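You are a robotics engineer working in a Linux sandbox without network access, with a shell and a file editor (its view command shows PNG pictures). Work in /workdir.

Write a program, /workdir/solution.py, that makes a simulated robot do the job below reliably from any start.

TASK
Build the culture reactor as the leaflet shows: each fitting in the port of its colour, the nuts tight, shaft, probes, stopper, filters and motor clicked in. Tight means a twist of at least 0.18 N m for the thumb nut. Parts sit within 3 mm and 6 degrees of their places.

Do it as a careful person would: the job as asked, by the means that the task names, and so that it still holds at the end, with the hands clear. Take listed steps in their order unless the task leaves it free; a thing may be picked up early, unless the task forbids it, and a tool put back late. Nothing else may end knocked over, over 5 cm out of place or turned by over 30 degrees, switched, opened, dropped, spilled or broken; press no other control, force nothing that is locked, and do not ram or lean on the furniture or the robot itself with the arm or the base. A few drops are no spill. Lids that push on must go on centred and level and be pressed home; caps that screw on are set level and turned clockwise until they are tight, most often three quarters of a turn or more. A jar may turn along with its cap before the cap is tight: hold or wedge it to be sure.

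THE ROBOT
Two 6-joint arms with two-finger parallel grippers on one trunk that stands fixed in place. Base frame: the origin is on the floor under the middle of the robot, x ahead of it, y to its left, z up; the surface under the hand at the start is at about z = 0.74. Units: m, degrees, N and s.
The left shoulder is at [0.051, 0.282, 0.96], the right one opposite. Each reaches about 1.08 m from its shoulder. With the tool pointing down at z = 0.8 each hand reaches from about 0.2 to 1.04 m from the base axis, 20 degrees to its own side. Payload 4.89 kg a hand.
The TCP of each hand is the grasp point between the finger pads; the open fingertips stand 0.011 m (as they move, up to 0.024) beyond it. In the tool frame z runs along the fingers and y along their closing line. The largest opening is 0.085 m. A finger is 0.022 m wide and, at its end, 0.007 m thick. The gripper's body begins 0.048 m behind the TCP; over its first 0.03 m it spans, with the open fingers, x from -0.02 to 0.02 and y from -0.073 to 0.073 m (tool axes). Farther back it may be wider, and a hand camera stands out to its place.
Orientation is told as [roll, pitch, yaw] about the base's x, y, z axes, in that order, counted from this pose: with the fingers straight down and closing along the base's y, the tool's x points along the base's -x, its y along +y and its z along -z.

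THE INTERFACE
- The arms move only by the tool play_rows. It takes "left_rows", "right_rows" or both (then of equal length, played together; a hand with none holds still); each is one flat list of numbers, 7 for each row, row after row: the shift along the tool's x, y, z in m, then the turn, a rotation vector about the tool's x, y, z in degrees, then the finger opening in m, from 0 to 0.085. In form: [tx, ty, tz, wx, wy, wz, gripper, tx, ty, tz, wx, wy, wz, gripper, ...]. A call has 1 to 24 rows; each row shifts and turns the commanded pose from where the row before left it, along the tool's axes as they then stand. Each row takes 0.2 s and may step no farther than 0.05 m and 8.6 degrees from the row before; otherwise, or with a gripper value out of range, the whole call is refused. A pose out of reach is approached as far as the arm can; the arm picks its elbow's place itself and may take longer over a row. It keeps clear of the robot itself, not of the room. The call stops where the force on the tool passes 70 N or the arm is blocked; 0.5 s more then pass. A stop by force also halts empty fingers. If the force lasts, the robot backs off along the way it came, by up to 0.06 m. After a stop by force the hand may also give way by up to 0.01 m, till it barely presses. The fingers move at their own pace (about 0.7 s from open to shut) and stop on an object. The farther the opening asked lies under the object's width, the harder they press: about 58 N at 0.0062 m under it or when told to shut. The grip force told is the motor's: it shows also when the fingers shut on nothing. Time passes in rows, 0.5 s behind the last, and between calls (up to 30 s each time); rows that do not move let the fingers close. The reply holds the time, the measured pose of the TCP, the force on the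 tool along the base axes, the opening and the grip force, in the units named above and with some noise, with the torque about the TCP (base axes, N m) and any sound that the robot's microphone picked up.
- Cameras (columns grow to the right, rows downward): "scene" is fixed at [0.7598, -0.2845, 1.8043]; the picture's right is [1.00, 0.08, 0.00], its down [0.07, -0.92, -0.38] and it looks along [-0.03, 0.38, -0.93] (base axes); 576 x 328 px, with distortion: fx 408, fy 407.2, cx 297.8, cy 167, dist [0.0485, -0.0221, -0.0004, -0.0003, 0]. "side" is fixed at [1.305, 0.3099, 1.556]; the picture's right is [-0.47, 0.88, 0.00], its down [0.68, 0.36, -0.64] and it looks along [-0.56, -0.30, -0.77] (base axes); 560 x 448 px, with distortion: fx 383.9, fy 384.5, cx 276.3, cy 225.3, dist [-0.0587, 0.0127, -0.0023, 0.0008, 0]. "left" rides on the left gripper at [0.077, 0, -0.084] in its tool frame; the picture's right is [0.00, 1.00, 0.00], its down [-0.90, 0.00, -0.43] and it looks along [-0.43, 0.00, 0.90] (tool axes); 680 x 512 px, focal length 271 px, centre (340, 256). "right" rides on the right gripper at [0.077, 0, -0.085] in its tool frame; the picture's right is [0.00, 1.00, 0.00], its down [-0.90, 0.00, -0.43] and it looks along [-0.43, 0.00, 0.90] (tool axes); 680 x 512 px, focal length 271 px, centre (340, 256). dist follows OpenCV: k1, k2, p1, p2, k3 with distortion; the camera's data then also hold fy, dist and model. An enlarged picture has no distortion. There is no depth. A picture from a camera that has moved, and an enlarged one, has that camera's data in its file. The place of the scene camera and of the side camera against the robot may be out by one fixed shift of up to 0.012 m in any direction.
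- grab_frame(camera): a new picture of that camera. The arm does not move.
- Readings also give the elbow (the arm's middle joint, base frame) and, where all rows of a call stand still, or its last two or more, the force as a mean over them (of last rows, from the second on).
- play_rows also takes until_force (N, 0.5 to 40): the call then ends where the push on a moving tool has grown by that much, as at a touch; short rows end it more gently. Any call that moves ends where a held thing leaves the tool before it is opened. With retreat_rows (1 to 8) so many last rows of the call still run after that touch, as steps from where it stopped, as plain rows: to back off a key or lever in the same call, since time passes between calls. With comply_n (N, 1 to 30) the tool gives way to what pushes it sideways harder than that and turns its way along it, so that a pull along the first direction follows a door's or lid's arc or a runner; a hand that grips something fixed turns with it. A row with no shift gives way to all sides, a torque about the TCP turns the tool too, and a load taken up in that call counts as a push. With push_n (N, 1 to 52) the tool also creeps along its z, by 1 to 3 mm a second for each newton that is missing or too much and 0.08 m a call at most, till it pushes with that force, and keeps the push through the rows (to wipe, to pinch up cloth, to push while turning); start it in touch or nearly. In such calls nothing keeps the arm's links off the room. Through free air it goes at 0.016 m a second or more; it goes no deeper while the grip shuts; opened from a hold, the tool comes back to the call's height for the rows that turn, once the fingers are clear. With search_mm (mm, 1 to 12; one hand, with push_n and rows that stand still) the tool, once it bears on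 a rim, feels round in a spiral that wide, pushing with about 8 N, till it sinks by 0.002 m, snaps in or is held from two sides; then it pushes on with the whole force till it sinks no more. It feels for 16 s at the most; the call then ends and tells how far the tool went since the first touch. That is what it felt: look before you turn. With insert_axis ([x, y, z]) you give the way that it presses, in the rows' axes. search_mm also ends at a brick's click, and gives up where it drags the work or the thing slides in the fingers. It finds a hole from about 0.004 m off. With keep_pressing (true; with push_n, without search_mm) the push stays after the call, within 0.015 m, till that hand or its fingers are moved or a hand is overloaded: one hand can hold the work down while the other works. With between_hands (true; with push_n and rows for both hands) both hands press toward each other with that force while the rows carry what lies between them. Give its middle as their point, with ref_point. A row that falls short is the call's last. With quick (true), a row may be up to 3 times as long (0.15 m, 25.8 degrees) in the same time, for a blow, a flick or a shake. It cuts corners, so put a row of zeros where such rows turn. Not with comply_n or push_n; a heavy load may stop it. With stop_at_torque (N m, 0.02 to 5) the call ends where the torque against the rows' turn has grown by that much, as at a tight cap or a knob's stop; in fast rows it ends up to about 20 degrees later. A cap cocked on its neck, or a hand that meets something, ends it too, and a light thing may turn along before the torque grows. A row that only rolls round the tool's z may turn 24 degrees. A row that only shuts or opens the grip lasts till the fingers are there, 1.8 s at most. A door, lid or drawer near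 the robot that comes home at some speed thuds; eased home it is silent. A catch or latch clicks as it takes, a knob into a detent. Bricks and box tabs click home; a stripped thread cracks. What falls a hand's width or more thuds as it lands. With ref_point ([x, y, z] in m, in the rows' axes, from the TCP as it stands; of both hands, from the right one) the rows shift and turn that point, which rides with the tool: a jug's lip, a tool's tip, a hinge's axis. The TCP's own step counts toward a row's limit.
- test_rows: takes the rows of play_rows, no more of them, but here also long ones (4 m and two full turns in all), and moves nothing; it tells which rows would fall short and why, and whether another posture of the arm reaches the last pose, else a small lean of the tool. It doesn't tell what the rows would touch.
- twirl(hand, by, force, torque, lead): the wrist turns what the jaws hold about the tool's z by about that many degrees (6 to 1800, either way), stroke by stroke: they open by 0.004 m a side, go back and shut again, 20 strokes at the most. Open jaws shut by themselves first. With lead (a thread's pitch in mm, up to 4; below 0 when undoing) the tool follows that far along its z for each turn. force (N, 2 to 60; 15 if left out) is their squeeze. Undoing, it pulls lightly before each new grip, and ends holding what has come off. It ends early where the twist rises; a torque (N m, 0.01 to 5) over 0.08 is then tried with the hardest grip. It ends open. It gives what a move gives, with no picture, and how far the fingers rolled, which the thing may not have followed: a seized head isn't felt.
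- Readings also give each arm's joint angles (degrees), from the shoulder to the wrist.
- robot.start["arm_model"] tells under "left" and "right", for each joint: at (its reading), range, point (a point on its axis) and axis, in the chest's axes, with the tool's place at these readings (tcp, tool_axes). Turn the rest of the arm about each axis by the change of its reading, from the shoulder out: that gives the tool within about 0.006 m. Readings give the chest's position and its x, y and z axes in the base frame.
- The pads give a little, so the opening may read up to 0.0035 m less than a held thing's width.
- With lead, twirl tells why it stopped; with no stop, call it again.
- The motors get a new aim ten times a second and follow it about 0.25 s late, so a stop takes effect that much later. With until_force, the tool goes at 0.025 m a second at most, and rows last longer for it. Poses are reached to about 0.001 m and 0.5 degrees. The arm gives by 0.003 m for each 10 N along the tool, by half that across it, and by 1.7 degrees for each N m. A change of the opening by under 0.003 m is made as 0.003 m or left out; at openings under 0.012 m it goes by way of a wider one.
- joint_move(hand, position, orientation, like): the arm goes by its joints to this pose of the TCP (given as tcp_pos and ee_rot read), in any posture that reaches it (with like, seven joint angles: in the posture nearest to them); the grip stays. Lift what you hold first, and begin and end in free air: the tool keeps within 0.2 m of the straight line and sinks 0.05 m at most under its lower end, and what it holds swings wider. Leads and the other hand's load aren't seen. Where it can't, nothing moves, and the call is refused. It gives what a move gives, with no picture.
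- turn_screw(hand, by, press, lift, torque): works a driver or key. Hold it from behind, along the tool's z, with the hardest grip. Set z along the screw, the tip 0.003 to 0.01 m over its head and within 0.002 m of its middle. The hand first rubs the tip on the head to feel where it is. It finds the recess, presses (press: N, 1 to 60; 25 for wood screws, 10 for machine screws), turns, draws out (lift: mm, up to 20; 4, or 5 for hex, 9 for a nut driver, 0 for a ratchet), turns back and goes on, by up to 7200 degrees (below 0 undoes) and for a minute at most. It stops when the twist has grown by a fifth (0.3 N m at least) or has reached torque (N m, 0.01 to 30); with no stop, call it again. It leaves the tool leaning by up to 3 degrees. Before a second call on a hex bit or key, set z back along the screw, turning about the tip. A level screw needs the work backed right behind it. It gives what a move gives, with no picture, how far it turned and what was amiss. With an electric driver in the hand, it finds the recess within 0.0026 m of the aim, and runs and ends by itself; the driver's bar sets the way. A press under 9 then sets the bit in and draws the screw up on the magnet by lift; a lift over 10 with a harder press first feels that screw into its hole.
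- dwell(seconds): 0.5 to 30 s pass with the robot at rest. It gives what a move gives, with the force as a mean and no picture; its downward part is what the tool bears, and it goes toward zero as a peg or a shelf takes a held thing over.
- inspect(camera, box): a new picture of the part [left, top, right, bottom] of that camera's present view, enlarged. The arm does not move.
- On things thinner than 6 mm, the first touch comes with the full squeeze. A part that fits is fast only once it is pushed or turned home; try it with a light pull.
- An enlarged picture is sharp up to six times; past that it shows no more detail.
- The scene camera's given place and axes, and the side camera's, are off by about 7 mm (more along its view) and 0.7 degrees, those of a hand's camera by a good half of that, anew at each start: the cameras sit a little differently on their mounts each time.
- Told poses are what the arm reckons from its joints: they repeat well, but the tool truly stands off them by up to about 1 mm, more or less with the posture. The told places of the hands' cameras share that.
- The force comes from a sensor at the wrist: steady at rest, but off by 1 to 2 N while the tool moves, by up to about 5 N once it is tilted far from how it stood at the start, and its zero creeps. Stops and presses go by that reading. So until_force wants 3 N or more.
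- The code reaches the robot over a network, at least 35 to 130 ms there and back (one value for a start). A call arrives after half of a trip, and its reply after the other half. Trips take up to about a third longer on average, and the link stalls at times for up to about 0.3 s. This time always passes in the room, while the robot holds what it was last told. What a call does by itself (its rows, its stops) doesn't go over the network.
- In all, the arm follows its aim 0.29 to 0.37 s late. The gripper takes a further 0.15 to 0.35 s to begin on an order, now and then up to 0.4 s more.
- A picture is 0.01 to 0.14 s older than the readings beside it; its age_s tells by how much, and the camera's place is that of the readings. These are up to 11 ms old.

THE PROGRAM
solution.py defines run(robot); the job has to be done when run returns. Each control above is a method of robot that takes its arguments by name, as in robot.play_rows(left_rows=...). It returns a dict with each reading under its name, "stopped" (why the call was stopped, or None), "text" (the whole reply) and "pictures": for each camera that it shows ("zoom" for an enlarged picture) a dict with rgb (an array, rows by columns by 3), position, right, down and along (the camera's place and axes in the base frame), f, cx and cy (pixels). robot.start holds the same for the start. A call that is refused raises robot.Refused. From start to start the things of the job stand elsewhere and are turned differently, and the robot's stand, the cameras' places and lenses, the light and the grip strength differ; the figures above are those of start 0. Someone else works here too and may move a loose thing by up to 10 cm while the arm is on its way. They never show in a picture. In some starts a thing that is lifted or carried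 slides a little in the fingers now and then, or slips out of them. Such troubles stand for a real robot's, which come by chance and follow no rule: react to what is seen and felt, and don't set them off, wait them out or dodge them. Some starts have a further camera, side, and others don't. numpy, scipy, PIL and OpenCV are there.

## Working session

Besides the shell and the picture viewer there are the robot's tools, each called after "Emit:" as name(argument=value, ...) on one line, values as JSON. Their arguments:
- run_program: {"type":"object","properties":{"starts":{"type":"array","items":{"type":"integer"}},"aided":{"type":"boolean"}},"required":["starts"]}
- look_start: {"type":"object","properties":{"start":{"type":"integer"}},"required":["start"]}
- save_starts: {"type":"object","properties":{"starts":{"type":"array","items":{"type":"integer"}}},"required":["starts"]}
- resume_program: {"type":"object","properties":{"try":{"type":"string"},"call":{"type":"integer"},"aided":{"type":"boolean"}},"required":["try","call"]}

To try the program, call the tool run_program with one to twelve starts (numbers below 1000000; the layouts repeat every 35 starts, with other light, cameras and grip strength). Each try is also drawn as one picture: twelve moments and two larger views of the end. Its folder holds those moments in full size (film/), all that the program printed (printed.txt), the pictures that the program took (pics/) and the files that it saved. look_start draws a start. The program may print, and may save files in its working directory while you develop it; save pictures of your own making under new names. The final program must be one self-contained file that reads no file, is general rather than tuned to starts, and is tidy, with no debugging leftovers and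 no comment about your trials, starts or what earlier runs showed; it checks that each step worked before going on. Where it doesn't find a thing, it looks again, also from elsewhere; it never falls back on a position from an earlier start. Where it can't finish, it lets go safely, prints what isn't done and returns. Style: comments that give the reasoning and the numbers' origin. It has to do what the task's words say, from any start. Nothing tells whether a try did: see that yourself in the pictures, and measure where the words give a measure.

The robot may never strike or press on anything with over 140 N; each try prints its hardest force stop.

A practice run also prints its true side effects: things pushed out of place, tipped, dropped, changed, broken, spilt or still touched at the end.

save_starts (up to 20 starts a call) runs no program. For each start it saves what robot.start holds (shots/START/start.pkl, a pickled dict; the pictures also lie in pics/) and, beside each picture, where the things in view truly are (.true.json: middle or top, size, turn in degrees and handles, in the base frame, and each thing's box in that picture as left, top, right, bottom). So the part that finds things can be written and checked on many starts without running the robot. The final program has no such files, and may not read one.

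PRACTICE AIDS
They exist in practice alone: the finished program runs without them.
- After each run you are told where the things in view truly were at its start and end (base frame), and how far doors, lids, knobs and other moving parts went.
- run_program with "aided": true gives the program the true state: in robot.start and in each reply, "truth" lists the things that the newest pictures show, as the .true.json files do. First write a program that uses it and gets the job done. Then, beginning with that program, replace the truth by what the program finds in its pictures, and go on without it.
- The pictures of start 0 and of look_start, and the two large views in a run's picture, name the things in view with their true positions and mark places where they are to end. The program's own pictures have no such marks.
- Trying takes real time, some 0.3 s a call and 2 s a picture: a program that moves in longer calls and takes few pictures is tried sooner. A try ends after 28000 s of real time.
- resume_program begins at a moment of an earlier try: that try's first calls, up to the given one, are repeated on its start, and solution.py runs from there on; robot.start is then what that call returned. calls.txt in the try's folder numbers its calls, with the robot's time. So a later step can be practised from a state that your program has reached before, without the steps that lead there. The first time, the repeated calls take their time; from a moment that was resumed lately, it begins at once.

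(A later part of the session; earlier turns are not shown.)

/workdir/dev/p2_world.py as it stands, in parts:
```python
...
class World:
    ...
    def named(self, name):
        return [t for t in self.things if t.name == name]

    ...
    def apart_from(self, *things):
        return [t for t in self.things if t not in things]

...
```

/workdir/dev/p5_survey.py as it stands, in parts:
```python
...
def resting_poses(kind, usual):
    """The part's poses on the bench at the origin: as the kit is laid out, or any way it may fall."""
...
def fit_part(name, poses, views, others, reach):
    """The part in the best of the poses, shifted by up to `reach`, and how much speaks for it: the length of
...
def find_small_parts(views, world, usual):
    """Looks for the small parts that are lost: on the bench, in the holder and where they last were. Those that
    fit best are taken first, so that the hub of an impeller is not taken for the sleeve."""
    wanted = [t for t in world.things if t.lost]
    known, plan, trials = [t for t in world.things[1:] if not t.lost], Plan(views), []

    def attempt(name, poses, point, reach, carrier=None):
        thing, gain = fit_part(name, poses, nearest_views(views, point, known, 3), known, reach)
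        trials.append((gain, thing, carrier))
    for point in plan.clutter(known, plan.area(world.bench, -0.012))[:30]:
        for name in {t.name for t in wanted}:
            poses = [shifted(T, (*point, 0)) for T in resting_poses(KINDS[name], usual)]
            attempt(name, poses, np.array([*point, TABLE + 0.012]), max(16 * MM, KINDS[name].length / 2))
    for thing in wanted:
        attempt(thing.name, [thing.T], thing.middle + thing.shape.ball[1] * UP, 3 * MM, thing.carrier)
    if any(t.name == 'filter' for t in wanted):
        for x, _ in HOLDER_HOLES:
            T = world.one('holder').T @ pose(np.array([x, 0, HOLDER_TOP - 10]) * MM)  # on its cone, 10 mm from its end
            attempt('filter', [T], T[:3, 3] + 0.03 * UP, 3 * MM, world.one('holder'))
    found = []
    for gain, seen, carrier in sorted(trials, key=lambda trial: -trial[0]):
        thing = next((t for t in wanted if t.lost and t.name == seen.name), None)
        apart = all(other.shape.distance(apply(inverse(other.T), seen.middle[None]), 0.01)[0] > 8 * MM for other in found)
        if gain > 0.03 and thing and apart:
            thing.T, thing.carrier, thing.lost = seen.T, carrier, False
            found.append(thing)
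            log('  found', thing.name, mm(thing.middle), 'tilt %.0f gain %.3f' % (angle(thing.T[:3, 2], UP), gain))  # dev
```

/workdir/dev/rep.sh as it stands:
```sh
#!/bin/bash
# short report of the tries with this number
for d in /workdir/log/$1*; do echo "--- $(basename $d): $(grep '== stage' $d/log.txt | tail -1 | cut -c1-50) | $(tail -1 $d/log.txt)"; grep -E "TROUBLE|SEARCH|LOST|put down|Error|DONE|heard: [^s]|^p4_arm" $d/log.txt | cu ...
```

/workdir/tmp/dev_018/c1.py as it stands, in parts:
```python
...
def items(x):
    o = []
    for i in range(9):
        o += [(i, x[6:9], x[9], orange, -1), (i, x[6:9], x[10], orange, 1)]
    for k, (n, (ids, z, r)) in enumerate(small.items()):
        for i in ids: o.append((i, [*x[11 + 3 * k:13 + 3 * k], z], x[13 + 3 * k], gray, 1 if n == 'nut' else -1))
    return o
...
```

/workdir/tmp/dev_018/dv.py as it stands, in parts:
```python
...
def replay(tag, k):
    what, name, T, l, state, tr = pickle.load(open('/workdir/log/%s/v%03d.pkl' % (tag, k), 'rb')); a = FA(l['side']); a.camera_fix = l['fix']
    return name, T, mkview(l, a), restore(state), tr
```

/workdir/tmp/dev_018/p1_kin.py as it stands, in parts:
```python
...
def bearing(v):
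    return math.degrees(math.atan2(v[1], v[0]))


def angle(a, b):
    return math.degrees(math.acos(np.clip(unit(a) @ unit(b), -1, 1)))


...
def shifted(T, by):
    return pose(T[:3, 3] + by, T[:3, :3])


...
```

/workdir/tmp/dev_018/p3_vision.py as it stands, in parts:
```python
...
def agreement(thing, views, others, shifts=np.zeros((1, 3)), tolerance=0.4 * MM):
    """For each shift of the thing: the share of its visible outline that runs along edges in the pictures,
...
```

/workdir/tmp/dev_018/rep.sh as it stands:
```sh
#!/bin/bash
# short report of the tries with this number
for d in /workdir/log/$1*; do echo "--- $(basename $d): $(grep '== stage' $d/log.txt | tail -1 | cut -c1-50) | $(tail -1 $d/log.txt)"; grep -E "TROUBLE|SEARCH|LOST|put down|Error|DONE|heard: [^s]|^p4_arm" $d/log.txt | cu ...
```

```bash
cd /workdir; dev/rep.sh 019 130 | grep -v "no way\|cannot be found"; grep -h NUT log/019*/log.txt | cut -c1-200
```

```text
--- 019_start11:     write('== stage', k, getattr(stage, 'args', [' | 863/1539s end cpu 192 mem 364
125/213s TROUBLE the steel impeller slipped out of the fingers
595/1105s   SEARCH ([-0.5, -1.0, 1.1], [0.8, -0.3, -0.1]) [-0.9  2.1  0.6] 
714/1278s TROUBLE the filter slipped out of the fingers
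817/1436s      heard: thud
817/1436s TROUBLE the filter slipped out of the fingers
p4_arm.Trouble: the filter could not be fitted
--- 019_start2: 703/1217s == stage 18 motor cpu 117 | 751/1294s end cpu 123 mem 369
502/938s   SEARCH ([0.2, -0.5, 0.7], [-0.4, -1.0, 1.6]) [-5.6  2.7  5.4] 
751/1294s DONE
--- 019_start22:     write('== stage', k, getattr(stage, 'args', [' | 397/783s end cpu 593 mem 370
40/53s survey [('rack', [565.1, -132.0]), ('base', [789.1, -85.5]), ('leafl', [995.0, -350.7]), ('holde', [564.0, -39.7]), ('head 
78/133s survey [('rack', [565.1, -132.0]), ('base', [789.1, -85.5]), ('leafl', [995.0, -350.7]), ('holde', [564.0, -39.7]), ('head
116/217s survey [('rack', [565.1, -132.0]), ('base', [789.1, -85.5]), ('leafl', [995.0, -350.7]), ('holde', [564.0, -39.7]), ('hea
p4_arm.Trouble: the thumb nut could not be fitted
--- 019_start5: 840/1398s == stage 18 motor cpu 102 | 947/1602s end cpu 132 mem 365
111/189s TROUBLE stopped in row 4 (left hand): the force on the tool passed its limit at 70 N (the readings are from after the sto
668/1142s      heard: thud
668/1142s TROUBLE the filter slipped out of the fingers
716/1211s TROUBLE stopped in row 2 (left hand): the held thing left the tool; the commanded pose is now the measured one
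729/1232s TROUBLE the filter slipped out of the fingers
857/1454s TROUBLE the motor slipped out of the fingers
947/1602s DONE
--- 019_start7:     write('== stage', k, getattr(stage, 'args', [' | 798/1441s end cpu 259 mem 367
189/298s   SEARCH ([-0.4, 0.7, 21.5], [0.1, -0.8, -0.5]) [ 0.3 -2.3 -2.1] 
190/300s TROUBLE the head plate did not go in
200/328s   SEARCH ([0.9, -0.8, 19.8], [-0.3, 0.4, -0.8]) [-7.   9.2  1.7] 
201/330s TROUBLE the head plate did not go in
201/330s put down head plate [945.0, 355.0, 740.0]
358/685s      heard: thud
358/685s TROUBLE the thumb nut slipped out of the fingers
431/814s TROUBLE the fingers did not close on the thumb nut as they should
475/879s TROUBLE the thumb nut is not where it was
527/963s TROUBLE the thumb nut is not where it was
587/1043s TROUBLE the thumb nut slipped out of the fingers
609/1083s      heard: thud, thud, thud
617/1094s survey [('rack', [700.8, 40.9]), ('base', [816.7, 191.9]), ('leafl', [1172.0, 220.1]), ('holde', [604.8, 124.0]), ('head
655/1147s survey [('rack', [700.8, 40.9]), ('base', [816.7, 191.9]), ('leafl', [1172.0, 220.1]), ('holde', [604.8, 124.0]), ('head
696/1263s TROUBLE the thumb nut is not where it was
722/1306s survey [('rack', [700.8, 40.9]), ('base', [816.7, 191.9]), ('leafl', [1172.0, 220.1]), ('holde', [604.8, 124.0]), ('head
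760/1358s survey [('rack', [700.8, 40.9]), ('base', [816.7, 191.9]), ('leafl', [1172.0, 220.1]), ('holde', [604.8, 124.0]), ('head
798/1441s survey [('rack', [700.8, 40.9]), ('base', [816.7, 191.9]), ('leafl', [1172.0, 220.1]), ('holde', [604.8, 124.0]), ('head
p4_arm.Trouble: the thumb nut could not be fitted
--- 019_start8:     write('== stage', k, getattr(stage, 'args', [' | 1075/2064s end cpu 473 mem 365
151/235s   SEARCH ([0.1, 0.1, -0.0], [-0.4, -0.2, 0.1]) [-1.  -0.2  2. ] 
307/572s TROUBLE the thumb nut did not get tight
316/596s TROUBLE the thumb nut did not get tight
324/616s TROUBLE the thumb nut did not get tight
434/838s      heard: thud
434/838s TROUBLE the drive coupling slipped out of the fingers
435/841s      heard: thud, thud, thud, thud
473/892s survey [('rack', [708.8, 16.5]), ('base', [815.2, 259.2]), ('leafl', [1238.6, 194.9]), ('holde', [674.1, 124.6]), ('head 
511/944s survey [('rack', [708.8, 16.5]), ('base', [815.2, 259.2]), ('leafl', [1238.6, 194.9]), ('holde', [674.1, 124.6]), ('head 
540/1016s survey [('rack', [708.8, 16.5]), ('base', [815.2, 259.2]), ('leafl', [1238.6, 194.9]), ('holde', [674.1, 124.6]), ('head
578/1095s survey [('rack', [708.8, 16.5]), ('base', [815.2, 259.2]), ('leafl', [1238.6, 194.9]), ('holde', [674.1, 124.6]), ('head
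607/1142s survey [('rack', [708.8, 16.5]), ('base', [815.2, 259.2]), ('leafl', [1238.6, 194.9]), ('holde', [674.1, 124.6]), ('head
645/1216s survey [('rack', [708.8, 16.5]), ('base', [815.2, 259.2]), ('leafl', [1238.6, 194.9]), ('holde', [674.1, 124.6]), ('head
683/1295s survey [('rack', [708.8, 16.5]), ('base', [815.2, 259.2]), ('leafl', [1238.6, 194.9]), ('holde', [674.1, 124.6]), ('head
709/1340s survey [('rack', [708.8, 16.5]), ('base', [815.2, 259.2]), ('leafl', [1238.6, 194.9]), ('holde', [674.1, 124.6]), ('head
747/1416s survey [('rack', [708.8, 16.5]), ('base', [815.2, 259.2]), ('leafl', [1238.6, 194.9]), ('holde', [674.1, 124.6]), ('head
801/1528s survey [('rack', [708.8, 16.5]), ('base', [815.2, 258.9]), ('leafl', [1238.6, 194.9]), ('holde', [674.1, 124.6]), ('head
830/1573s survey [('rack', [708.8, 16.5]), ('base', [815.2, 258.9]), ('leafl', [1238.6, 194.9]), ('holde', [674.1, 124.6]), ('head
868/1652s survey [('rack', [708.8, 16.5]), ('base', [815.2, 258.9]), ('leafl', [1238.6, 194.9]), ('holde', [674.1, 124.6]), ('head
897/1726s survey [('rack', [708.8, 16.5]), ('base', [815.2, 258.9]), ('leafl', [1238.6, 194.9]), ('holde', [674.1, 124.6]), ('head
935/1780s survey [('rack', [708.8, 16.5]), ('base', [815.2, 258.9]), ('leafl', [1238.6, 194.9]), ('holde', [674.1, 124.6]), ('head
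973/1860s survey [('rack', [708.8, 16.5]), ('base', [815.2, 258.9]), ('leafl', [1238.6, 194.9]), ('holde', [674.1, 124.6]), ('head
999/1931s survey [('rack', [708.8, 16.5]), ('base', [815.2, 258.9]), ('leafl', [1238.6, 194.9]), ('holde', [674.1, 124.6]), ('head
1037/1983s survey [('rack', [708.8, 16.5]), ('base', [815.2, 258.9]), ('leafl', [1238.6, 194.9]), ('holde', [674.1, 124.6]), ('hea
1075/2064s survey [('rack', [708.8, 16.5]), ('base', [815.2, 258.9]), ('leafl', [1238.6, 194.9]), ('holde', [674.1, 124.6]), ('hea
p4_arm.Trouble: the drive coupling could not be fitted
498/956s NUT 0.6:-0.26 1.9:-0.26 2.7:-0.22 3.9:-0.32 4.6:-0.21 5.8:-0.33 6.6:-0.24 7.8:-0.25 8.6:-0.32 9.7:-0.24 10.8:-0.29 11.6:-0.29 12.7:-0.35 13.7:-0.37
518/984s NUT 0.5:-0.28 1.2:-0.31 2.2:-0.29 3.3:-0.27 4.3:-0.36 5.3:-0.38 6.4:-0.37 7.4:-0.32 8.4:-0.31 9.4:-0.37 10.5:-0.31 11.3:-0.32 12.4:-0.27 13.4:-0.30
538/1012s NUT 0.7:-0.29 1.9:-0.27 2.6:-0.25 3.8:-0.35 4.9:-0.27 5.7:-0.31 6.8:-0.33 7.9:-0.35 8.6:-0.32 9.7:-0.34 10.7:-0.38 11.8:-0.29 12.9:-0.32 13.7:-0.29
435/830s NUT 0.4:-0.05 1.2:-0.13 2.2:-0.13 3.4:-0.22 4.2:-0.19 5.3:-0.31 6.1:-0.30 7.3:-0.27 8.0:-0.33 9.0:-0.32 10.1:-0.38 11.2:-0.40 12.2:-0.34 13.2:-0.33
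455/856s NUT 0.5:-0.24 1.2:-0.36 2.3:-0.33 3.4:-0.31 4.2:-0.36 5.3:-0.32 6.5:-0.24 7.3:-0.31 8.5:-0.24 9.3:-0.20 10.4:-0.27 11.4:-0.26 12.3:-0.26 13.6:-0.27
476/884s NUT 0.7:-0.31 1.5:-0.25 2.8:-0.23 3.6:-0.31 4.9:-0.32 5.6:-0.25 6.9:-0.22 7.7:-0.15 9.0:-0.28 9.7:-0.15 10.7:-0.21 11.8:-0.20 12.6:-0.26 14.0:-0.14
421/794s NUT 0.6:-0.21 1.4:-0.17 2.7:-0.19 3.4:-0.19 4.4:-0.22 5.4:-0.20 6.4:-0.20 7.7:-0.18 8.6:-0.18 9.3:-0.13 10.8:-0.08 11.6:-0.11 12.5:-0.13 13.7:-0.14
442/822s NUT 0.9:-0.20 1.8:-0.19 3.0:-0.18 3.7:-0.25 4.8:-0.25 5.9:-0.34 6.7:-0.23 7.7:-0.39 8.8:-0.26 10.0:-0.25 10.7:-0.31 11.9:-0.29 12.6:-0.29 13.7:-0.32
462/850s NUT 0.7:-0.16 1.5:-0.21 2.7:-0.20 3.6:-0.13 4.7:-0.11 5.6:-0.11 6.6:-0.19 7.6:-0.18 8.5:-0.20 9.7:-0.12 10.4:-0.14 11.7:-0.23 12.4:-0.26 13.6:-0.28
```

```bash
cd /workdir; for s in 7 5 8 11; do echo "=== $s"; grep -B7 -E "TROUBLE.*(slipped|left the tool)" log/019_start$s/log.txt | grep -v " off " | cut -c1-175; done
```

```text
=== 7
352/674s fit thumb nut [925.5, 479.2, 749.0] by [-0.0, 0.0, -0.0] tilt 0.0 agree 0.73 #52 true-seen [0.5, -0.2, 0.0] tilt 0
355/679s grip 25.1 ([-0.4, -0.0, 0.3], [0.2, -0.1, -0.0]) [ 0.3 -0.8  0.4]
356/681s     risen [-0.8, 0.2, -0.3] [0.2, 0.0, -0.0]
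358/685s      heard: thud
358/685s     stop [811.3, 242.5, 938.1] aim [-66.8, -65.0, -6.8] [ 0.1 -0.7  0.2] [0.11 0.02 0.02] stopped in row 8 (left hand): the held thing left the tool; the commanded po
358/685s TROUBLE the thumb nut slipped out of the fingers
--
584/1039s sight base ([0.0, -0.1, 0.0], [0.0, 0.0, 0.1]) agree 0.77 of 133 #72 true-seen [1.3, 0.1, 0.0] tilt 0
585/1040s   down 28.0 ([0.9, -0.3, 28.0], [-0.3, -0.1, 0.1]) [ 0.9 -1.1  0.1] None 
586/1042s   down 19.0 ([-0.1, -0.6, 19.2], [-0.3, -0.1, 0.1]) [ 1.  -0.3  0.1] None 
587/1043s     stop [747.7, 180.1, 900.5] aim [-1.0, 0.5, -9.3] [ 0.4 -0.6  0.2] [0.07 0.04 0.02] stopped in row 2 (left hand): the force on the tool changed by as much as was 
587/1043s TROUBLE the thumb nut slipped out of the fingers
=== 5
663/1133s fit filter [760.8, -123.3, 752.6] by [-0.0, 0.0, 0.2] tilt 90.0 agree 0.77 #91
666/1138s grip 24.0 ([0.1, -0.3, 1.0], [0.1, 0.2, -0.1]) [ 2.5 -0.3  1.1]
667/1140s     risen [-0.2, 0.2, -0.6] [0.1, 0.2, -0.2]
668/1142s      heard: thud
668/1142s     stop [767.2, -110.8, 937.6] aim [-16.9, 13.1, 77.7] [ 1.2 -0.7  0.6] [ 0.12  0.1  -0.09] stopped in row 5 (left hand): the held thing left the tool; the commande
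668/1142s TROUBLE the filter slipped out of the fingers
--
707/1194s survey [('rack', [724.4, 8.5]), ('base', [839.5, 210.1]), ('leafl', [1199.1, 168.3]), ('holde', [639.8, 88.6]), ('head ', [842.0, 223.0])]  []
710/1202s fit filter [761.0, -124.7, 752.3] by [-0.0, 0.6, 0.0] tilt 90.0 agree 0.68 #92
710/1202s pick filter lean 52 [-23.0, 3.2, 29.5]
713/1206s fit filter [760.9, -124.7, 752.3] by [-0.1, 0.0, 0.0] tilt 90.0 agree 0.77 #93
716/1211s     stop [765.7, -110.7, 780.1] aim [-1.3, -0.5, -4.2] [0.9 0.9 3.5] [-0.02  0.04 -0.02] stopped in row 2 (left hand): the held thing left the tool; the commanded po
716/1211s TROUBLE stopped in row 2 (left hand): the held thing left the tool; the commanded pose is now the measured one
720/1216s fit filter [757.4, -131.8, 752.3] by [-3.5, -7.0, 0.0] tilt 90.0 agree 0.65 #94
720/1216s pick filter lean 45 [-14.3, 0.0, 30.8]
725/1226s fit filter [757.4, -131.7, 752.4] by [-0.0, 0.1, 0.1] tilt 90.0 agree 0.70 #95
728/1231s grip 24.5 ([-0.2, 0.1, -0.5], [-0.0, -0.0, 0.4]) [0.6 0.  1.2]
729/1232s     stop [755.2, -116.4, 816.5] aim [0.5, -0.4, 0.8] [ 1.1 -0.3 -0.5] [-0.05  0.11 -0.09] stopped in row 4 (left hand): the held thing left the tool; the commanded p
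729/1232s TROUBLE the filter slipped out of the fingers
--
845/1424s relocate motor right [658.2, -226.7] lean 105 tilt 90 to 90
851/1437s fit motor [983.3, -8.2, 759.2] by [0.1, 0.1, 0.1] tilt 90.0 agree 0.35 #111
854/1443s grip 38.4 ([-0.5, 1.8, 1.6], [0.1, 0.2, 0.2]) [-0.6 -0.9 -1.3]
855/1445s     risen [-4.1, 6.3, 4.7] [0.3, 0.1, 0.7]
857/1454s     stop [692.5, -207.0, 810.6] aim [0.8, -0.8, 1.0] [-0.3 -0.4 -0.1] [ 0.04  0.   -0.02] stopped in row 13 (right hand): the held thing left the tool; the commanded
857/1454s TROUBLE the motor slipped out of the fingers
=== 8
429/830s fit drive coupling [587.7, 175.3, 749.1] by [0.0, 0.0, 0.0] tilt 0.0 agree 0.85 #58 true-seen [0.3, -0.3, -0.1] tilt 0
432/835s grip 19.2 ([-0.2, 0.3, -0.1], [0.1, -0.3, -0.4]) [-0.7 -0.2  1.3]
433/836s     risen [-0.4, 0.2, 0.5] [-0.1, -0.1, -0.3]
434/838s      heard: thud
434/838s     stop [588.0, 175.3, 948.7] aim [-0.4, -0.2, 0.3] [-0.3  0.1  0.9] [-0.02 -0.07 -0.04] stopped in row 5 (left hand): the held thing left the tool; the commanded po
434/838s TROUBLE the drive coupling slipped out of the fingers
=== 11
117/202s pick steel impeller lean 0 [0.0, 0.0, 35.9]
120/205s fit steel impeller [615.2, 177.2, 749.6] by [-0.0, -0.0, 0.1] tilt 0.0 agree 0.65 #17 true-seen [-0.2, -0.2, 0.4] tilt 0
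123/210s grip 17.7 ([-0.5, 0.0, 0.8], [0.2, -0.2, 0.1]) [-1.5 -0.2  0.6]
124/212s     risen [0.1, -0.2, 0.1] [0.2, -0.0, 0.2]
125/213s     stop [615.3, 177.2, 913.9] aim [0.2, -0.0, 42.2] [-1.4  0.  -0.2] [ 0.   -0.19  0.  ] stopped in row 4 (left hand): the held thing left the tool; the commanded po
125/213s TROUBLE the steel impeller slipped out of the fingers
--
704/1261s pick filter lean 30 [-11.1, -0.0, 32.4]
709/1270s fit filter [716.9, 266.5, 752.8] by [0.0, -0.1, 0.5] tilt 90.0 agree 0.56 #92
712/1275s grip 24.8 ([-0.5, -0.4, 0.1], [-0.2, -0.0, 0.0]) [-1.2  0.8  0.7]
713/1277s     risen [-1.0, -0.4, -0.4] [-0.4, -0.1, 0.2]
714/1278s     stop [729.3, 278.4, 894.4] aim [-0.5, -0.1, 119.4] [-1.5  2.  -0.4] [-0.19 -0.07  0.26] stopped in row 4 (left hand): the held thing left the tool; the commanded
714/1278s TROUBLE the filter slipped out of the fingers
--
811/1425s fit filter [688.6, -199.6, 752.2] by [0.1, 0.0, -0.1] tilt 90.0 agree 0.78 #102
814/1430s grip 24.5 ([-0.5, -0.1, -0.2], [0.2, 0.0, 0.2]) [-2.4  0.1  0.1]
815/1432s     risen [0.1, -0.2, -0.4] [0.3, 0.0, -0.2]
817/1436s      heard: thud
817/1436s     stop [755.0, -106.4, 956.5] aim [26.2, 265.9, 60.3] [-1.7  0.8 -0.3] [-0.1  -0.23 -0.05] stopped in row 5 (left hand): the held thing left the tool; the commande
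817/1436s TROUBLE the filter slipped out of the fingers
```

```bash
cd /workdir; for s in 7 11; do echo "=== $s"; awk '/TROUBLE.*slipped/{c=14} c>0{print; c--}' log/019_start$s/log.txt | grep -E "found|fit|reloc|TROUBLE|pick|grip" | cut -c1-165; done; echo; grep -A4 "motor slipped" log/019_start5/log.txt | cut -c1-160
```

```text
=== 7
358/685s TROUBLE the thumb nut slipped out of the fingers
397/738s   found thumb nut [844.6, 373.5, 749.0] tilt 0 gain 0.118
400/744s fit thumb nut [846.7, 376.4, 752.8] by [2.1, 3.0, 3.8] tilt 90.0 agree 0.72 #53 true-seen [0.3, 0.6, 0.2] tilt 90
403/769s fit thumb nut [846.7, 376.6, 752.7] by [-0.0, 0.1, -0.0] tilt 90.0 agree 0.70 #54 true-seen [0.3, 0.4, 0.3] tilt 90
403/769s relocate thumb nut left [859.5, 407.8] lean 90 tilt 90 to 90
406/773s fit thumb nut [846.7, 376.6, 752.4] by [0.0, -0.0, -0.3] tilt 90.0 agree 0.71 #55 true-seen [0.3, 0.4, 0.6] tilt 90
409/778s grip 25.5 ([0.3, 0.2, 0.7], [-0.3, -0.1, 0.0]) [ 0.5 -0.7  0.4]
587/1043s TROUBLE the thumb nut slipped out of the fingers
655/1147s   found motor [773.8, -73.5, 759.0] tilt 90 gain 0.308
655/1147s   found drive coupling [530.3, 229.2, 749.0] tilt 0 gain 0.263
655/1147s   found filter [645.3, 364.9, 752.3] tilt 90 gain 0.203
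655/1147s   found blanking stopper [550.1, 171.1, 748.9] tilt 90 gain 0.152
655/1147s   found filter [510.3, 40.1, 752.3] tilt 90 gain 0.150
693/1228s   found drive coupling [530.0, 229.2, 749.0] tilt 0 gain 0.267
693/1228s   found motor [774.4, -73.2, 759.0] tilt 90 gain 0.236
693/1228s   found filter [645.3, 364.9, 752.3] tilt 90 gain 0.207
693/1228s   found blanking stopper [550.1, 171.1, 748.9] tilt 90 gain 0.168
693/1228s   found filter [510.8, 40.8, 752.3] tilt 90 gain 0.156
=== 11
125/213s TROUBLE the steel impeller slipped out of the fingers
164/268s   found steel impeller [616.4, 177.9, 749.5] tilt 0 gain 0.175
167/275s fit steel impeller [616.2, 177.2, 749.5] by [-0.3, -0.8, 0.0] tilt 0.0 agree 0.81 #18 true-seen [-0.2, -0.2, 0.5] tilt 0
167/275s pick steel impeller lean 0 [0.0, 0.0, 35.9]
170/278s fit steel impeller [616.2, 177.1, 749.5] by [0.0, -0.0, -0.0] tilt 0.0 agree 0.64 #19 true-seen [-0.2, -0.1, 0.5] tilt 0
173/284s grip 17.7 ([-0.2, -0.1, -0.1], [0.4, 0.0, -0.0]) [-0.9 -0.3  0.7]
714/1278s TROUBLE the filter slipped out of the fingers
753/1334s   found filter [643.8, 173.7, 751.5] tilt 48 gain 0.156
756/1342s fit filter [643.2, 173.5, 751.5] by [-0.6, -0.2, -0.0] tilt 48.0 agree 0.74 #93
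756/1342s pick filter lean 12 [-7.3, 0.0, 31.9]
761/1354s fit filter [643.4, 173.7, 751.9] by [0.1, 0.2, 0.4] tilt 48.0 agree 0.81 #94
764/1359s grip 24.8 ([0.1, -0.4, 0.0], [0.1, -0.1, 0.1]) [-0.6  0.7  0.8]
817/1436s TROUBLE the filter slipped out of the fingers
847/1483s   found filter [884.9, 43.8, 752.6] tilt 135 gain 0.195
847/1483s TROUBLE there is no way to bring the filter to its place
847/1483s TROUBLE there is no way to bring the filter to its place
863/1539s TROUBLE there is no way to bring the filter to its place
863/1539s TROUBLE there is no way to bring the filter to its place
863/1539s TROUBLE there is no way to bring the filter to its place
863/1539s TROUBLE there is no way to bring the filter to its place

857/1454s TROUBLE the motor slipped out of the fingers
885/1495s   found motor [592.6, -99.5, 759.0] tilt 90 gain 0.290
885/1495s survey [('rack', [724.4, 8.5]), ('base', [839.6, 210.0]), ('leafl', [1199.1, 168.3]), ('holde', [639.8, 88.6]), ('head ', [842.1, 222.9])]  []
888/1510s fit motor [593.1, -98.8, 759.1] by [0.4, 0.7, 0.1] tilt 90.0 agree 0.68 #112
888/1510s relocate motor left [570.0, -110.0] lean 60 tilt 90 to 0
```

```bash
cd /workdir; awk -F/ '$1>=358 && $1<=700' log/019_start7/log.txt | grep -v -E " off |risen|survey" | cut -c1-185
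```

```text
358/685s      heard: thud
358/685s     stop [811.3, 242.5, 938.1] aim [-66.8, -65.0, -6.8] [ 0.1 -0.7  0.2] [0.11 0.02 0.02] stopped in row 8 (left hand): the held thing left the tool; the commanded pose is now 
358/685s TROUBLE the thumb nut slipped out of the fingers
397/738s   found thumb nut [844.6, 373.5, 749.0] tilt 0 gain 0.118
400/744s fit thumb nut [846.7, 376.4, 752.8] by [2.1, 3.0, 3.8] tilt 90.0 agree 0.72 #53 true-seen [0.3, 0.6, 0.2] tilt 90
403/769s fit thumb nut [846.7, 376.6, 752.7] by [-0.0, 0.1, -0.0] tilt 90.0 agree 0.70 #54 true-seen [0.3, 0.4, 0.3] tilt 90
403/769s relocate thumb nut left [859.5, 407.8] lean 90 tilt 90 to 90
406/773s fit thumb nut [846.7, 376.6, 752.4] by [0.0, -0.0, -0.3] tilt 90.0 agree 0.71 #55 true-seen [0.3, 0.4, 0.6] tilt 90
409/778s grip 25.5 ([0.3, 0.2, 0.7], [-0.3, -0.1, 0.0]) [ 0.5 -0.7  0.4]
413/782s hold 0.53 ([-0.4, 0.2, -0.0], [-0.1, 0.1, 0.3]) slid 0.54 ([-0.4, 0.2, -0.1], [0.0, 0.4, 0.3]) #56 true-seen [0.7, 0.6, 1.0] tilt 90
414/784s   down 12.0 ([0.1, 0.0, 11.9], [0.3, -0.2, -0.2]) [ 0.  -0.8  0.5] None 
415/786s   down 3.0 ([0.3, 0.1, 3.0], [0.3, -0.2, -0.2]) [ 0.5 -0.4  0.7] None 
416/787s   down -2.5 ([0.3, -0.3, -0.6], [-0.0, 0.1, 0.3]) [-0.3 -0.9  4.5] None 
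421/794s fit thumb nut [856.1, 399.5, 752.7] by [1.1, -0.5, -0.1] tilt 90.0 agree 0.71 #57 true-seen [-0.1, 0.5, 0.3] tilt 90
421/794s relocate thumb nut left [855.0, 400.0] lean 60 tilt 90 to 0
426/805s fit thumb nut [855.9, 399.7, 752.9] by [-0.2, 0.2, 0.2] tilt 90.0 agree 0.82 #58 true-seen [0.1, 0.3, 0.1] tilt 90
429/810s grip 0.0 ([-0.9, -2.3, 5.7], [0.2, -0.8, -0.4]) [-2.9 -3.3 11.4]
431/814s TROUBLE the fingers did not close on the thumb nut as they should
469/865s   found thumb nut [862.1, 400.9, 751.3] tilt 52 gain 0.141
472/872s fit thumb nut [863.9, 400.4, 751.3] by [1.7, -0.5, 0.0] tilt 51.8 agree 0.34 #59 true-seen [-2.9, 3.6, 1.7] tilt 90
472/872s relocate thumb nut left [870.0, 400.0] lean 52 tilt 52 to 0
475/879s fit thumb nut [862.4, 400.2, 751.3] by [-1.5, -0.1, -0.0] tilt 51.8 agree 0.10 #60 true-seen [-1.4, 3.8, 1.7] tilt 90
475/879s TROUBLE the thumb nut is not where it was
504/923s   found thumb nut [862.2, 400.3, 751.3] tilt 52 gain 0.060
520/952s base [816.7, 192.1, 740.0] -133.51 ([-0.5, 0.1, 0.0], [0.0, 0.0, 0.2]) agree 0.78 0.70 ([-1.4, 5.0, 5.9], [0.2, 0.1, -0.1]) #61 #62 #63 #64 #65 true-seen [1.3, -0.1, 0.0] tilt 
524/958s fit thumb nut [863.0, 400.5, 751.3] by [0.8, 0.1, 0.0] tilt 51.8 agree 0.36 #66 true-seen [-2.0, 3.5, 1.7] tilt 90
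524/958s relocate thumb nut left [870.0, 400.0] lean 45 tilt 52 to 0
527/963s fit thumb nut [863.2, 400.5, 751.4] by [0.2, 0.0, 0.0] tilt 51.8 agree 0.10 #67 true-seen [-2.2, 3.5, 1.6] tilt 90
527/963s TROUBLE the thumb nut is not where it was
565/1013s   found thumb nut [859.3, 400.6, 749.0] tilt 0 gain 0.118
568/1020s fit thumb nut [861.4, 400.5, 749.0] by [2.1, -0.1, -0.0] tilt 0.0 agree 0.39 #68 true-seen [-0.4, 3.5, 4.0] tilt 90
568/1020s pick thumb nut lean 0 [0.0, 0.0, 29.0]
571/1023s fit thumb nut [861.4, 401.3, 749.0] by [-0.0, 0.8, -0.0] tilt 0.0 agree 0.36 #69 true-seen [-0.4, 2.7, 4.0] tilt 90
574/1028s grip 25.8 ([0.4, -0.1, 0.4], [0.2, -0.1, -0.3]) [ 0.7 -0.9  0.1]
579/1035s hold 0.15 ([-0.2, -0.0, 0.0], [-0.5, 0.8, 0.0]) SLID 0.30 ([-2.4, -2.1, -2.5], [1.0, -1.1, 1.9]) #70 true-seen [3.6, 4.3, 6.8] tilt 90
582/1037s hold 0.26 ([0.3, -0.5, -0.1], [-0.2, -0.5, 0.0]) slid 0.28 ([-0.4, 0.8, -0.9], [4.1, 1.7, 0.0]) #71 true-seen [4.0, 5.1, 6.7] tilt 89
584/1039s sight base ([0.0, -0.1, 0.0], [0.0, 0.0, 0.1]) agree 0.77 of 133 #72 true-seen [1.3, 0.1, 0.0] tilt 0
585/1040s   down 28.0 ([0.9, -0.3, 28.0], [-0.3, -0.1, 0.1]) [ 0.9 -1.1  0.1] None 
586/1042s   down 19.0 ([-0.1, -0.6, 19.2], [-0.3, -0.1, 0.1]) [ 1.  -0.3  0.1] None 
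587/1043s     stop [747.7, 180.1, 900.5] aim [-1.0, 0.5, -9.3] [ 0.4 -0.6  0.2] [0.07 0.04 0.02] stopped in row 2 (left hand): the force on the tool changed by as much as was asked; the
587/1043s TROUBLE the thumb nut slipped out of the fingers
609/1083s      heard: thud, thud, thud
655/1147s   found motor [773.8, -73.5, 759.0] tilt 90 gain 0.308
655/1147s   found drive coupling [530.3, 229.2, 749.0] tilt 0 gain 0.263
655/1147s   found filter [645.3, 364.9, 752.3] tilt 90 gain 0.203
655/1147s   found blanking stopper [550.1, 171.1, 748.9] tilt 90 gain 0.152
655/1147s   found filter [510.3, 40.1, 752.3] tilt 90 gain 0.150
693/1228s   found drive coupling [530.0, 229.2, 749.0] tilt 0 gain 0.267
693/1228s   found motor [774.4, -73.2, 759.0] tilt 90 gain 0.236
693/1228s   found filter [645.3, 364.9, 752.3] tilt 90 gain 0.207
693/1228s   found blanking stopper [550.1, 171.1, 748.9] tilt 90 gain 0.168
693/1228s   found filter [510.8, 40.8, 752.3] tilt 90 gain 0.156
693/1228s   found thumb nut [742.7, 175.0, 877.6] tilt 0 gain 0.062
696/1263s fit thumb nut [748.8, 178.9, 877.6] by [6.1, 3.9, -0.0] tilt 0.3 agree 0.26 #73 true-seen [80.2, 86.1, -12.6] tilt 0
696/1263s TROUBLE the thumb nut is not where it was
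```

```bash
cd /workdir; python dev/mont.py 3 560 log/019_start7/057.jpg log/019_start7/058.jpg log/019_start7/059.jpg log/019_start7/060.jpg log/019_start7/068.jpg log/019_start7/070.jpg; cat dev/mont.py
```

```text
import sys,cv2,numpy as np
def mont(ims,cols,w=None,out='/workdir/tmp/a.png',labels=None):
    ims=[cv2.imread(i) if isinstance(i,str) else i for i in ims]
    w=w or ims[0].shape[1]; h=int(ims[0].shape[0]*w/ims[0].shape[1])
    o=[]
    for k,i in enumerate(ims):
        s=min(w/i.shape[1],h/i.shape[0]); j=cv2.resize(i,(int(i.shape[1]*s),int(i.shape[0]*s)),interpolation=cv2.INTER_AREA if s<1 else cv2.INTER_CUBIC)
        c=np.zeros((h,w,3),np.uint8); c[:j.shape[0],:j.shape[1]]=j
        if labels: cv2.putText(c,str(labels[k]),(4,16),0,0.5,(0,255,255),1,cv2.LINE_AA)
        o.append(c)
    while len(o)%cols: o.append(np.zeros((h,w,3),np.uint8))
    cv2.imwrite(out,np.vstack([np.hstack(o[r:r+cols]) for r in range(0,len(o),cols)]))
if __name__=='__main__':
    fs=sys.argv[3:]
    mont(fs,int(sys.argv[1]),int(sys.argv[2]),labels=[f.split('/')[-1][:-4] for f in fs])
```

View /workdir/tmp/a.png

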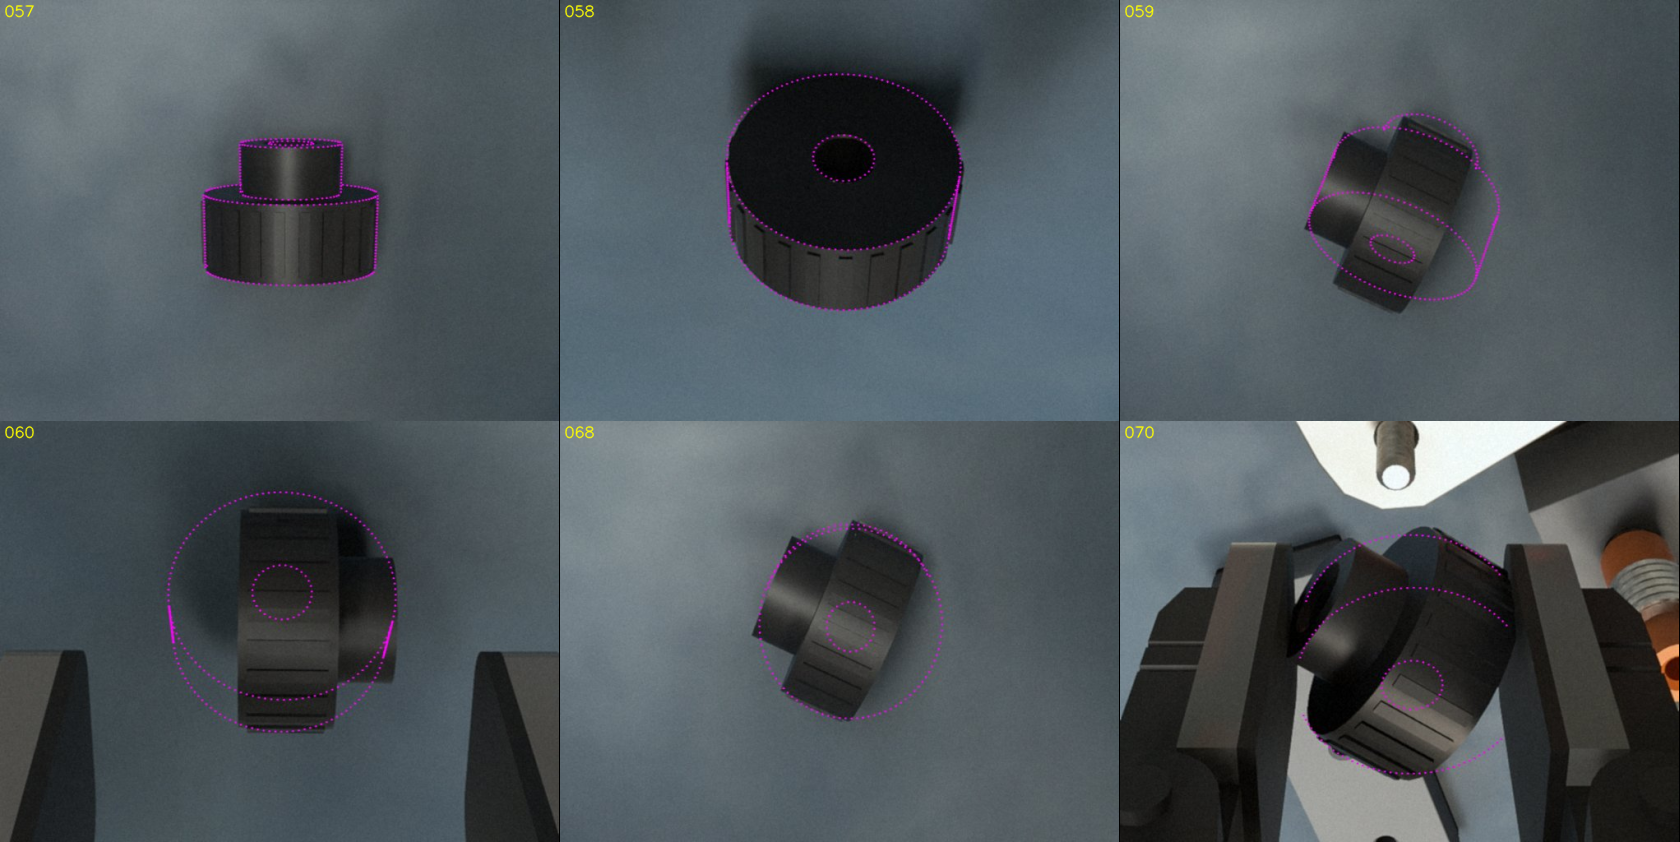

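```bash
cd /workdir/dev; cat > t13.py <<'E'
from dv import *
from p7_job import *
for k, kind in KINDS.items(): print(k, [round(angle(T[:3, 2], UP)) for T in kind.rests])
for k in (53, 59, 68):
    name, T, v, w, tr = replay('019_start7', k)
    thing = min(w.named(name), key=lambda t: np.linalg.norm(t.T[:3, 3] - T[:3, 3])); others = w.apart_from(thing)
    print(k, mm(thing.middle), [t for t in tr if t['name'] == name])
    for tilt in sorted({round(angle(T[:3, 2], UP)) for T in thing.kind.rests}):
        poses = [shifted(T, thing.middle * (1, 1, 0)) for T in resting_poses(thing.kind, usual=False) if round(angle(T[:3, 2], UP)) == tilt]
        seen, gain = fit_part(name, poses, [v], others, 12 * MM)
        print('  ', tilt, len(poses), mm(seen.middle), 'gain %.3f' % gain, agreement(seen, [v], others), 'yaw %.0f' % bearing(seen.T[:3, 2]))
E
./py t13.py
```

```text
stirrer shaft [90]
steel impeller [0, 180, 90]
spacer sleeve [0, 90, 180]
plastic impeller [0, 180, 90]
head plate [0, 180]
thumb nut [90, 180, 52, 0]
drive coupling [0, 90, 180]
blanking stopper [90, 180, 0]
temperature probe [87]
oxygen probe [87]
acidity probe [87]
vent condenser [85, 180]
air pipe [88]
filter [48, 90, 135]
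motor [0, 90, 180]
53 [844.6, 373.5, 749.0] [{'name': 'thumb nut', 'centre': [0.871, 0.141, 0.865], 'size': [0.026, 0.026, 0.018], 'yaw': -63.0, 'tilt': 0, 'foot_top_z': [0.856, 0.874]}, {'name': 'thumb nut', 'centre': [0.847, 0.377, 0.753], 'size': [0.026, 0.026, 0.018], 'yaw': 158.0, 'tilt': 90, 'foot_top_z': [0.735, 0.771]}, {'name': 'thumb nut', 'centre': [0.829, 0.265, 0.865], 'size': [0.026, 0.026, 0.018], 'yaw': 93.0, 'tilt': 0, 'foot_top_z': [0.856, 0.874]}]
   0 1 [845.8, 373.8, 749.0] gain 0.050 (array([0.38416538]), 0.1328) yaw 0
   52 24 [843.8, 373.6, 751.3] gain 0.069 (array([0.40824488]), 0.20800000000000002) yaw -12
   90 24 [846.7, 376.5, 752.8] gain 0.239 (array([0.71786421]), 0.23520000000000002) yaw -112
   180 1 [851.4, 370.6, 749.0] gain -0.023 (array([0.20160438]), 0.2048) yaw -180
59 [862.1, 400.9, 751.3] [{'name': 'thumb nut', 'centre': [0.871, 0.141, 0.865], 'size': [0.026, 0.026, 0.018], 'yaw': -63.0, 'tilt': 0, 'foot_top_z': [0.856, 0.874]}, {'name': 'thumb nut', 'centre': [0.861, 0.404, 0.753], 'size': [0.026, 0.026, 0.018], 'yaw': -175.0, 'tilt': 90, 'foot_top_z': [0.735, 0.771]}, {'name': 'thumb nut', 'centre': [0.829, 0.265, 0.865], 'size': [0.026, 0.026, 0.018], 'yaw': 93.0, 'tilt': 0, 'foot_top_z': [0.856, 0.874]}]
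   0 1 [861.2, 401.3, 749.0] gain 0.070 (array([0.44682986]), 0.13440000000000002) yaw 0
   52 24 [858.8, 400.0, 751.3] gain 0.079 (array([0.42346973]), 0.19840000000000002) yaw 33
   90 24 [860.7, 404.0, 752.8] gain 0.198 (array([0.63724366]), 0.2432) yaw -85
   180 1 [860.4, 400.6, 749.0] gain 0.004 (array([0.27299275]), 0.20320000000000002) yaw 180
68 [859.3, 400.6, 749.0] [{'name': 'thumb nut', 'centre': [0.871, 0.141, 0.865], 'size': [0.026, 0.026, 0.018], 'yaw': -63.0, 'tilt': 0, 'foot_top_z': [0.856, 0.874]}, {'name': 'thumb nut', 'centre': [0.861, 0.404, 0.753], 'size': [0.026, 0.026, 0.018], 'yaw': -175.0, 'tilt': 90, 'foot_top_z': [0.735, 0.771]}, {'name': 'thumb nut', 'centre': [0.829, 0.265, 0.865], 'size': [0.026, 0.026, 0.018], 'yaw': 93.0, 'tilt': 0, 'foot_top_z': [0.856, 0.874]}]
   0 1 [861.4, 400.8, 749.0] gain 0.062 (array([0.4193143]), 0.1328) yaw 0
   52 24 [858.7, 399.9, 751.3] gain 0.063 (array([0.39540186]), 0.2016) yaw 34
   90 24 [860.8, 404.0, 752.8] gain 0.198 (array([0.64960595]), 0.24480000000000002) yaw -85
   180 1 [860.7, 400.6, 749.0] gain -0.001 (array([0.25527843]), 0.20320000000000002) yaw -180
```

```bash
cd /workdir; echo == 5; awk -F/ '$1>=95 && $1<=125' log/019_start5/log.txt | cut -c1-200 | head -30; echo == 7;  awk -F/ '$1>=176 && $1<=232' log/019_start7/log.txt | grep -v " off " | cut -c1-190
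```

```text
== 5
99/174s hold 0.72 ([-0.8, 1.0, -0.2], [0.5, 0.3, -0.1]) slid 0.72 ([-0.9, 1.2, -0.7], [0.8, 0.4, -0.5]) #12 true-seen [0.2, 0.4, 0.8] tilt 1
101/175s sight base ([0.3, -0.2, 0.0], [0.0, 0.0, -0.0]) agree 0.87 of 158 #13 true-seen [-0.1, -0.4, 0.0] tilt 0
101/175s     off [0.8, -0.5, -0.1] [0.1, 0.3, -0.5]
102/177s   down 30.0 ([0.2, -0.2, 29.6], [-0.1, -0.3, -0.2]) [1.  0.2 0. ] None 
102/177s     off [0.6, -0.5, -0.5] [-0.0, -0.1, -0.4]
103/178s   down 21.0 ([0.3, -0.2, 21.0], [-0.3, 0.2, 0.3]) [ 0.6  0.1 -0.7] None 
103/178s     off [0.8, -0.6, -0.3] [-0.3, 0.2, -0.0]
104/180s     stop [839.7, 210.3, 887.1] aim [-1.0, 0.8, -3.2] [1.  0.  0.7] [-0.01  0.11  0.  ] stopped in row 2 (left hand): the force on the tool changed by as much as was asked; the c
104/180s   down -2.5 ([0.4, -0.3, 1.0], [0.1, 0.3, -0.2]) [1.  0.  0.7] STOP 
105/182s      heard: snap
105/182s     pushed [-5.3  1.6 27.3]
106/183s   push [-1.8  0.7 10.4] heard: snap
108/186s     risen [0.4, 0.3, -6.3] [-0.0, 0.1, -0.0]
110/187s confirm stirrer shaft [-0.2, -0.2, 0.0] agree 0.72 #14 true-seen [0.0, -0.2, 0.5] tilt 0
110/187s == stage 2 steel impeller cpu 58
111/189s     stop [830.9, 274.4, 893.6] aim [-31.7, 85.0, -48.7] [-0.5 -0.6 -0.2] [ 0.05 -0.07  0.  ] stopped in row 4 (left hand): the force on the tool passed its limit at 70 N (the readings
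111/189s TROUBLE stopped in row 4 (left hand): the force on the tool passed its limit at 70 N (the readings are from after the stop); the commanded pose is now the measured one
114/193s fit steel impeller [776.1, 398.1, 749.5] by [-0.4, -0.7, 0.0] tilt 0.0 agree 0.77 #15 true-seen [-0.1, -0.1, 0.5] tilt 0
114/193s pick steel impeller lean 0 [0.0, 0.0, 35.9]
117/197s fit steel impeller [776.1, 398.1, 749.5] by [-0.0, -0.0, -0.0] tilt 0.0 agree 0.57 #16 true-seen [-0.1, -0.1, 0.5] tilt 0
117/197s     off [-0.6, 0.3, -0.0] [-0.0, -0.1, -0.1]
118/199s     off [-0.6, 0.4, -0.6] [-0.0, -0.2, -0.1]
120/202s grip 18.0 ([-0.2, 0.1, -0.6], [-0.0, -0.1, -0.1]) [0.5 0.6 0.8]
121/204s     risen [-0.2, 0.6, -0.8] [-0.0, -0.3, -0.1]
125/208s hold 0.35 ([0.0, -0.5, -0.1], [-0.1, -0.3, -0.2]) slid 0.35 ([0.1, -0.8, -0.7], [-0.1, -0.2, -0.2]) #17 true-seen [0.3, -0.1, 0.4] tilt 0
== 7
178/275s grip 31.5 ([-0.5, 0.5, -0.0], [-0.2, -0.1, 0.1]) [-0.2 -0.2  0. ]
179/277s     risen [0.6, 0.5, -0.2] [0.0, 0.1, 0.2]
183/282s hold 0.47 ([0.2, 0.0, -0.1], [-0.4, 0.1, -0.3]) slid 0.48 ([-0.9, -0.9, -2.0], [-1.6, 0.1, -0.4]) #31 true-seen [-0.9, -0.7, -0.0] tilt 1
185/284s sight base ([0.0, -0.3, 0.0], [0.0, 0.0, 0.0]) agree 0.86 of 230 #32 true-seen [0.7, -0.2, 0.0] tilt 0
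186/286s   down 50.0 ([-1.2, -0.1, 49.3], [-0.2, -0.2, -0.1]) [ 0.2 -0.5 -2.5] None 
187/288s   down 41.0 ([0.3, -0.5, 41.1], [0.2, 0.2, -0.1]) [ 0.2 -0.3 -3.2] None 
188/289s     stop [817.5, 192.0, 909.8] aim [0.5, 0.0, -24.6] [-0.5 -0.1 -2.5] [-0.02 -0.1   0.02] stopped in row 1 (left hand): the force on the tool changed by as much as was asked; the c
188/289s   down -2.5 ([0.5, 0.2, 22.4], [0.2, 0.1, -0.1]) [-0.5 -0.1 -2.5] STOP 
189/298s     stop [816.6, 192.5, 908.9] aim [0.9, -0.5, 0.9] [ 0.3 -2.3 -2.1] [0.06 0.   0.01] stopped in row 8 (left hand): it sank and bears again, or is held from two sides; the comm
189/298s   SEARCH ([-0.4, 0.7, 21.5], [0.1, -0.8, -0.5]) [ 0.3 -2.3 -2.1] 
190/300s     risen [0.1, 0.5, 0.1] [0.1, 0.0, 0.0]
190/300s TROUBLE the head plate did not go in
193/302s hold 0.47 ([-0.0, -0.5, 0.2], [-0.9, -0.2, 0.3]) slid 0.47 ([-0.3, -0.9, -0.0], [-1.8, -0.0, 0.2]) #33 true-seen [-0.4, -0.6, -0.3] tilt 1
195/305s sight base ([-0.3, -0.1, 0.0], [0.0, 0.0, -0.0]) agree 0.79 of 256 #34 true-seen [0.9, -0.0, 0.0] tilt 0
196/307s   down 50.0 ([0.0, -0.0, 50.0], [-0.4, 0.1, -0.1]) [ 0.4 -0.7 -2.9] None 
197/308s   down 41.0 ([0.1, -0.3, 41.1], [0.3, 0.1, -0.1]) [ 0.4  0.2 -2.5] None 
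198/310s     stop [817.4, 191.7, 909.2] aim [-0.4, 0.3, -24.5] [ 0.2 -0.3 -1.4] [0.03 0.   0.02] stopped in row 1 (left hand): the force on the tool changed by as much as was asked; the c
198/310s   down -2.5 ([0.5, 0.1, 22.0], [0.1, -0.1, -0.1]) [ 0.2 -0.3 -1.4] STOP 
199/327s     pushed [-6.6  9.   6.9]
200/328s   SEARCH ([0.9, -0.8, 19.8], [-0.3, 0.4, -0.8]) [-7.   9.2  1.7] 
201/330s     risen [2.0, -4.5, -1.3] [0.1, 0.0, -0.0]
201/330s TROUBLE the head plate did not go in
201/330s put down head plate [945.0, 355.0, 740.0]
205/335s hold 0.45 ([-0.3, -0.7, 0.3], [-0.5, 0.3, -0.6]) slid 0.49 ([-0.3, -0.7, 1.1], [-0.5, -1.1, -0.1]) #35 true-seen [-0.1, 0.0, 1.8] tilt 1
206/338s   down 12.0 ([-0.3, 0.4, 12.0], [0.1, 0.0, 0.2]) [ 0.3 -0.7 -3. ] None 
207/340s   down 3.0 ([-0.3, 0.3, 3.4], [-0.0, -0.1, 0.2]) [ 0.5 -0.3 -3.3] None 
208/341s   down -2.5 ([-0.0, 0.5, -1.5], [-0.2, -0.1, 0.2]) [0.6 0.5 0.3] None 
210/344s     risen [-0.9, 1.3, 0.3] [-0.2, -0.1, 0.4]
213/347s fit head plate [955.8, 348.4, 752.0] by [-0.3, 0.1, 0.0] tilt 0.0 agree 0.92 #36 true-seen [0.2, -0.4, -0.0] tilt 0
213/347s pick head plate lean 0 [0.0, 0.0, 37.4]
216/350s fit head plate [955.8, 348.5, 752.0] by [0.0, 0.0, 0.0] tilt 0.0 agree 0.86 #37 true-seen [0.2, -0.5, -0.0] tilt 0
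219/355s grip 31.5 ([0.0, -0.1, 0.4], [-0.2, 0.1, 0.0]) [ 0.3 -0.2  0.6]
220/357s     risen [-0.1, -0.4, 0.3] [0.2, 0.0, -0.2]
224/362s hold 0.77 ([0.0, 0.5, -0.0], [0.3, 0.2, 0.1]) slid 0.76 ([0.0, 0.5, -0.0], [0.3, 0.2, 0.1]) #38 true-seen [0.0, -0.5, 0.3] tilt 0
226/364s sight base ([0.1, 0.1, 0.0], [0.0, 0.0, 0.0]) agree 0.92 of 237 #39 true-seen [0.8, -0.1, 0.0] tilt 0
227/366s   down 50.0 ([0.7, 0.1, 50.3], [0.4, -0.1, 0.1]) [ 0.2 -0.1 -2.5] None 
228/368s   down 41.0 ([0.2, -0.1, 40.9], [0.1, 0.3, 0.1]) [-0.1 -0.5 -3. ] None 
229/370s     stop [816.7, 192.2, 887.7] aim [-0.3, -0.4, -2.3] [ 0.7 -0.9 -1.6] [ 0.18  0.05 -0.03] stopped in row 3 (left hand): the force on the tool changed by as much as was asked; the c
229/370s   down -2.5 ([-0.4, 0.4, -0.1], [-0.2, 0.1, -0.5]) [ 0.7 -0.9 -1.6] STOP 
231/374s     risen [0.3, 0.1, -0.1] [0.0, 0.0, 0.0]
```

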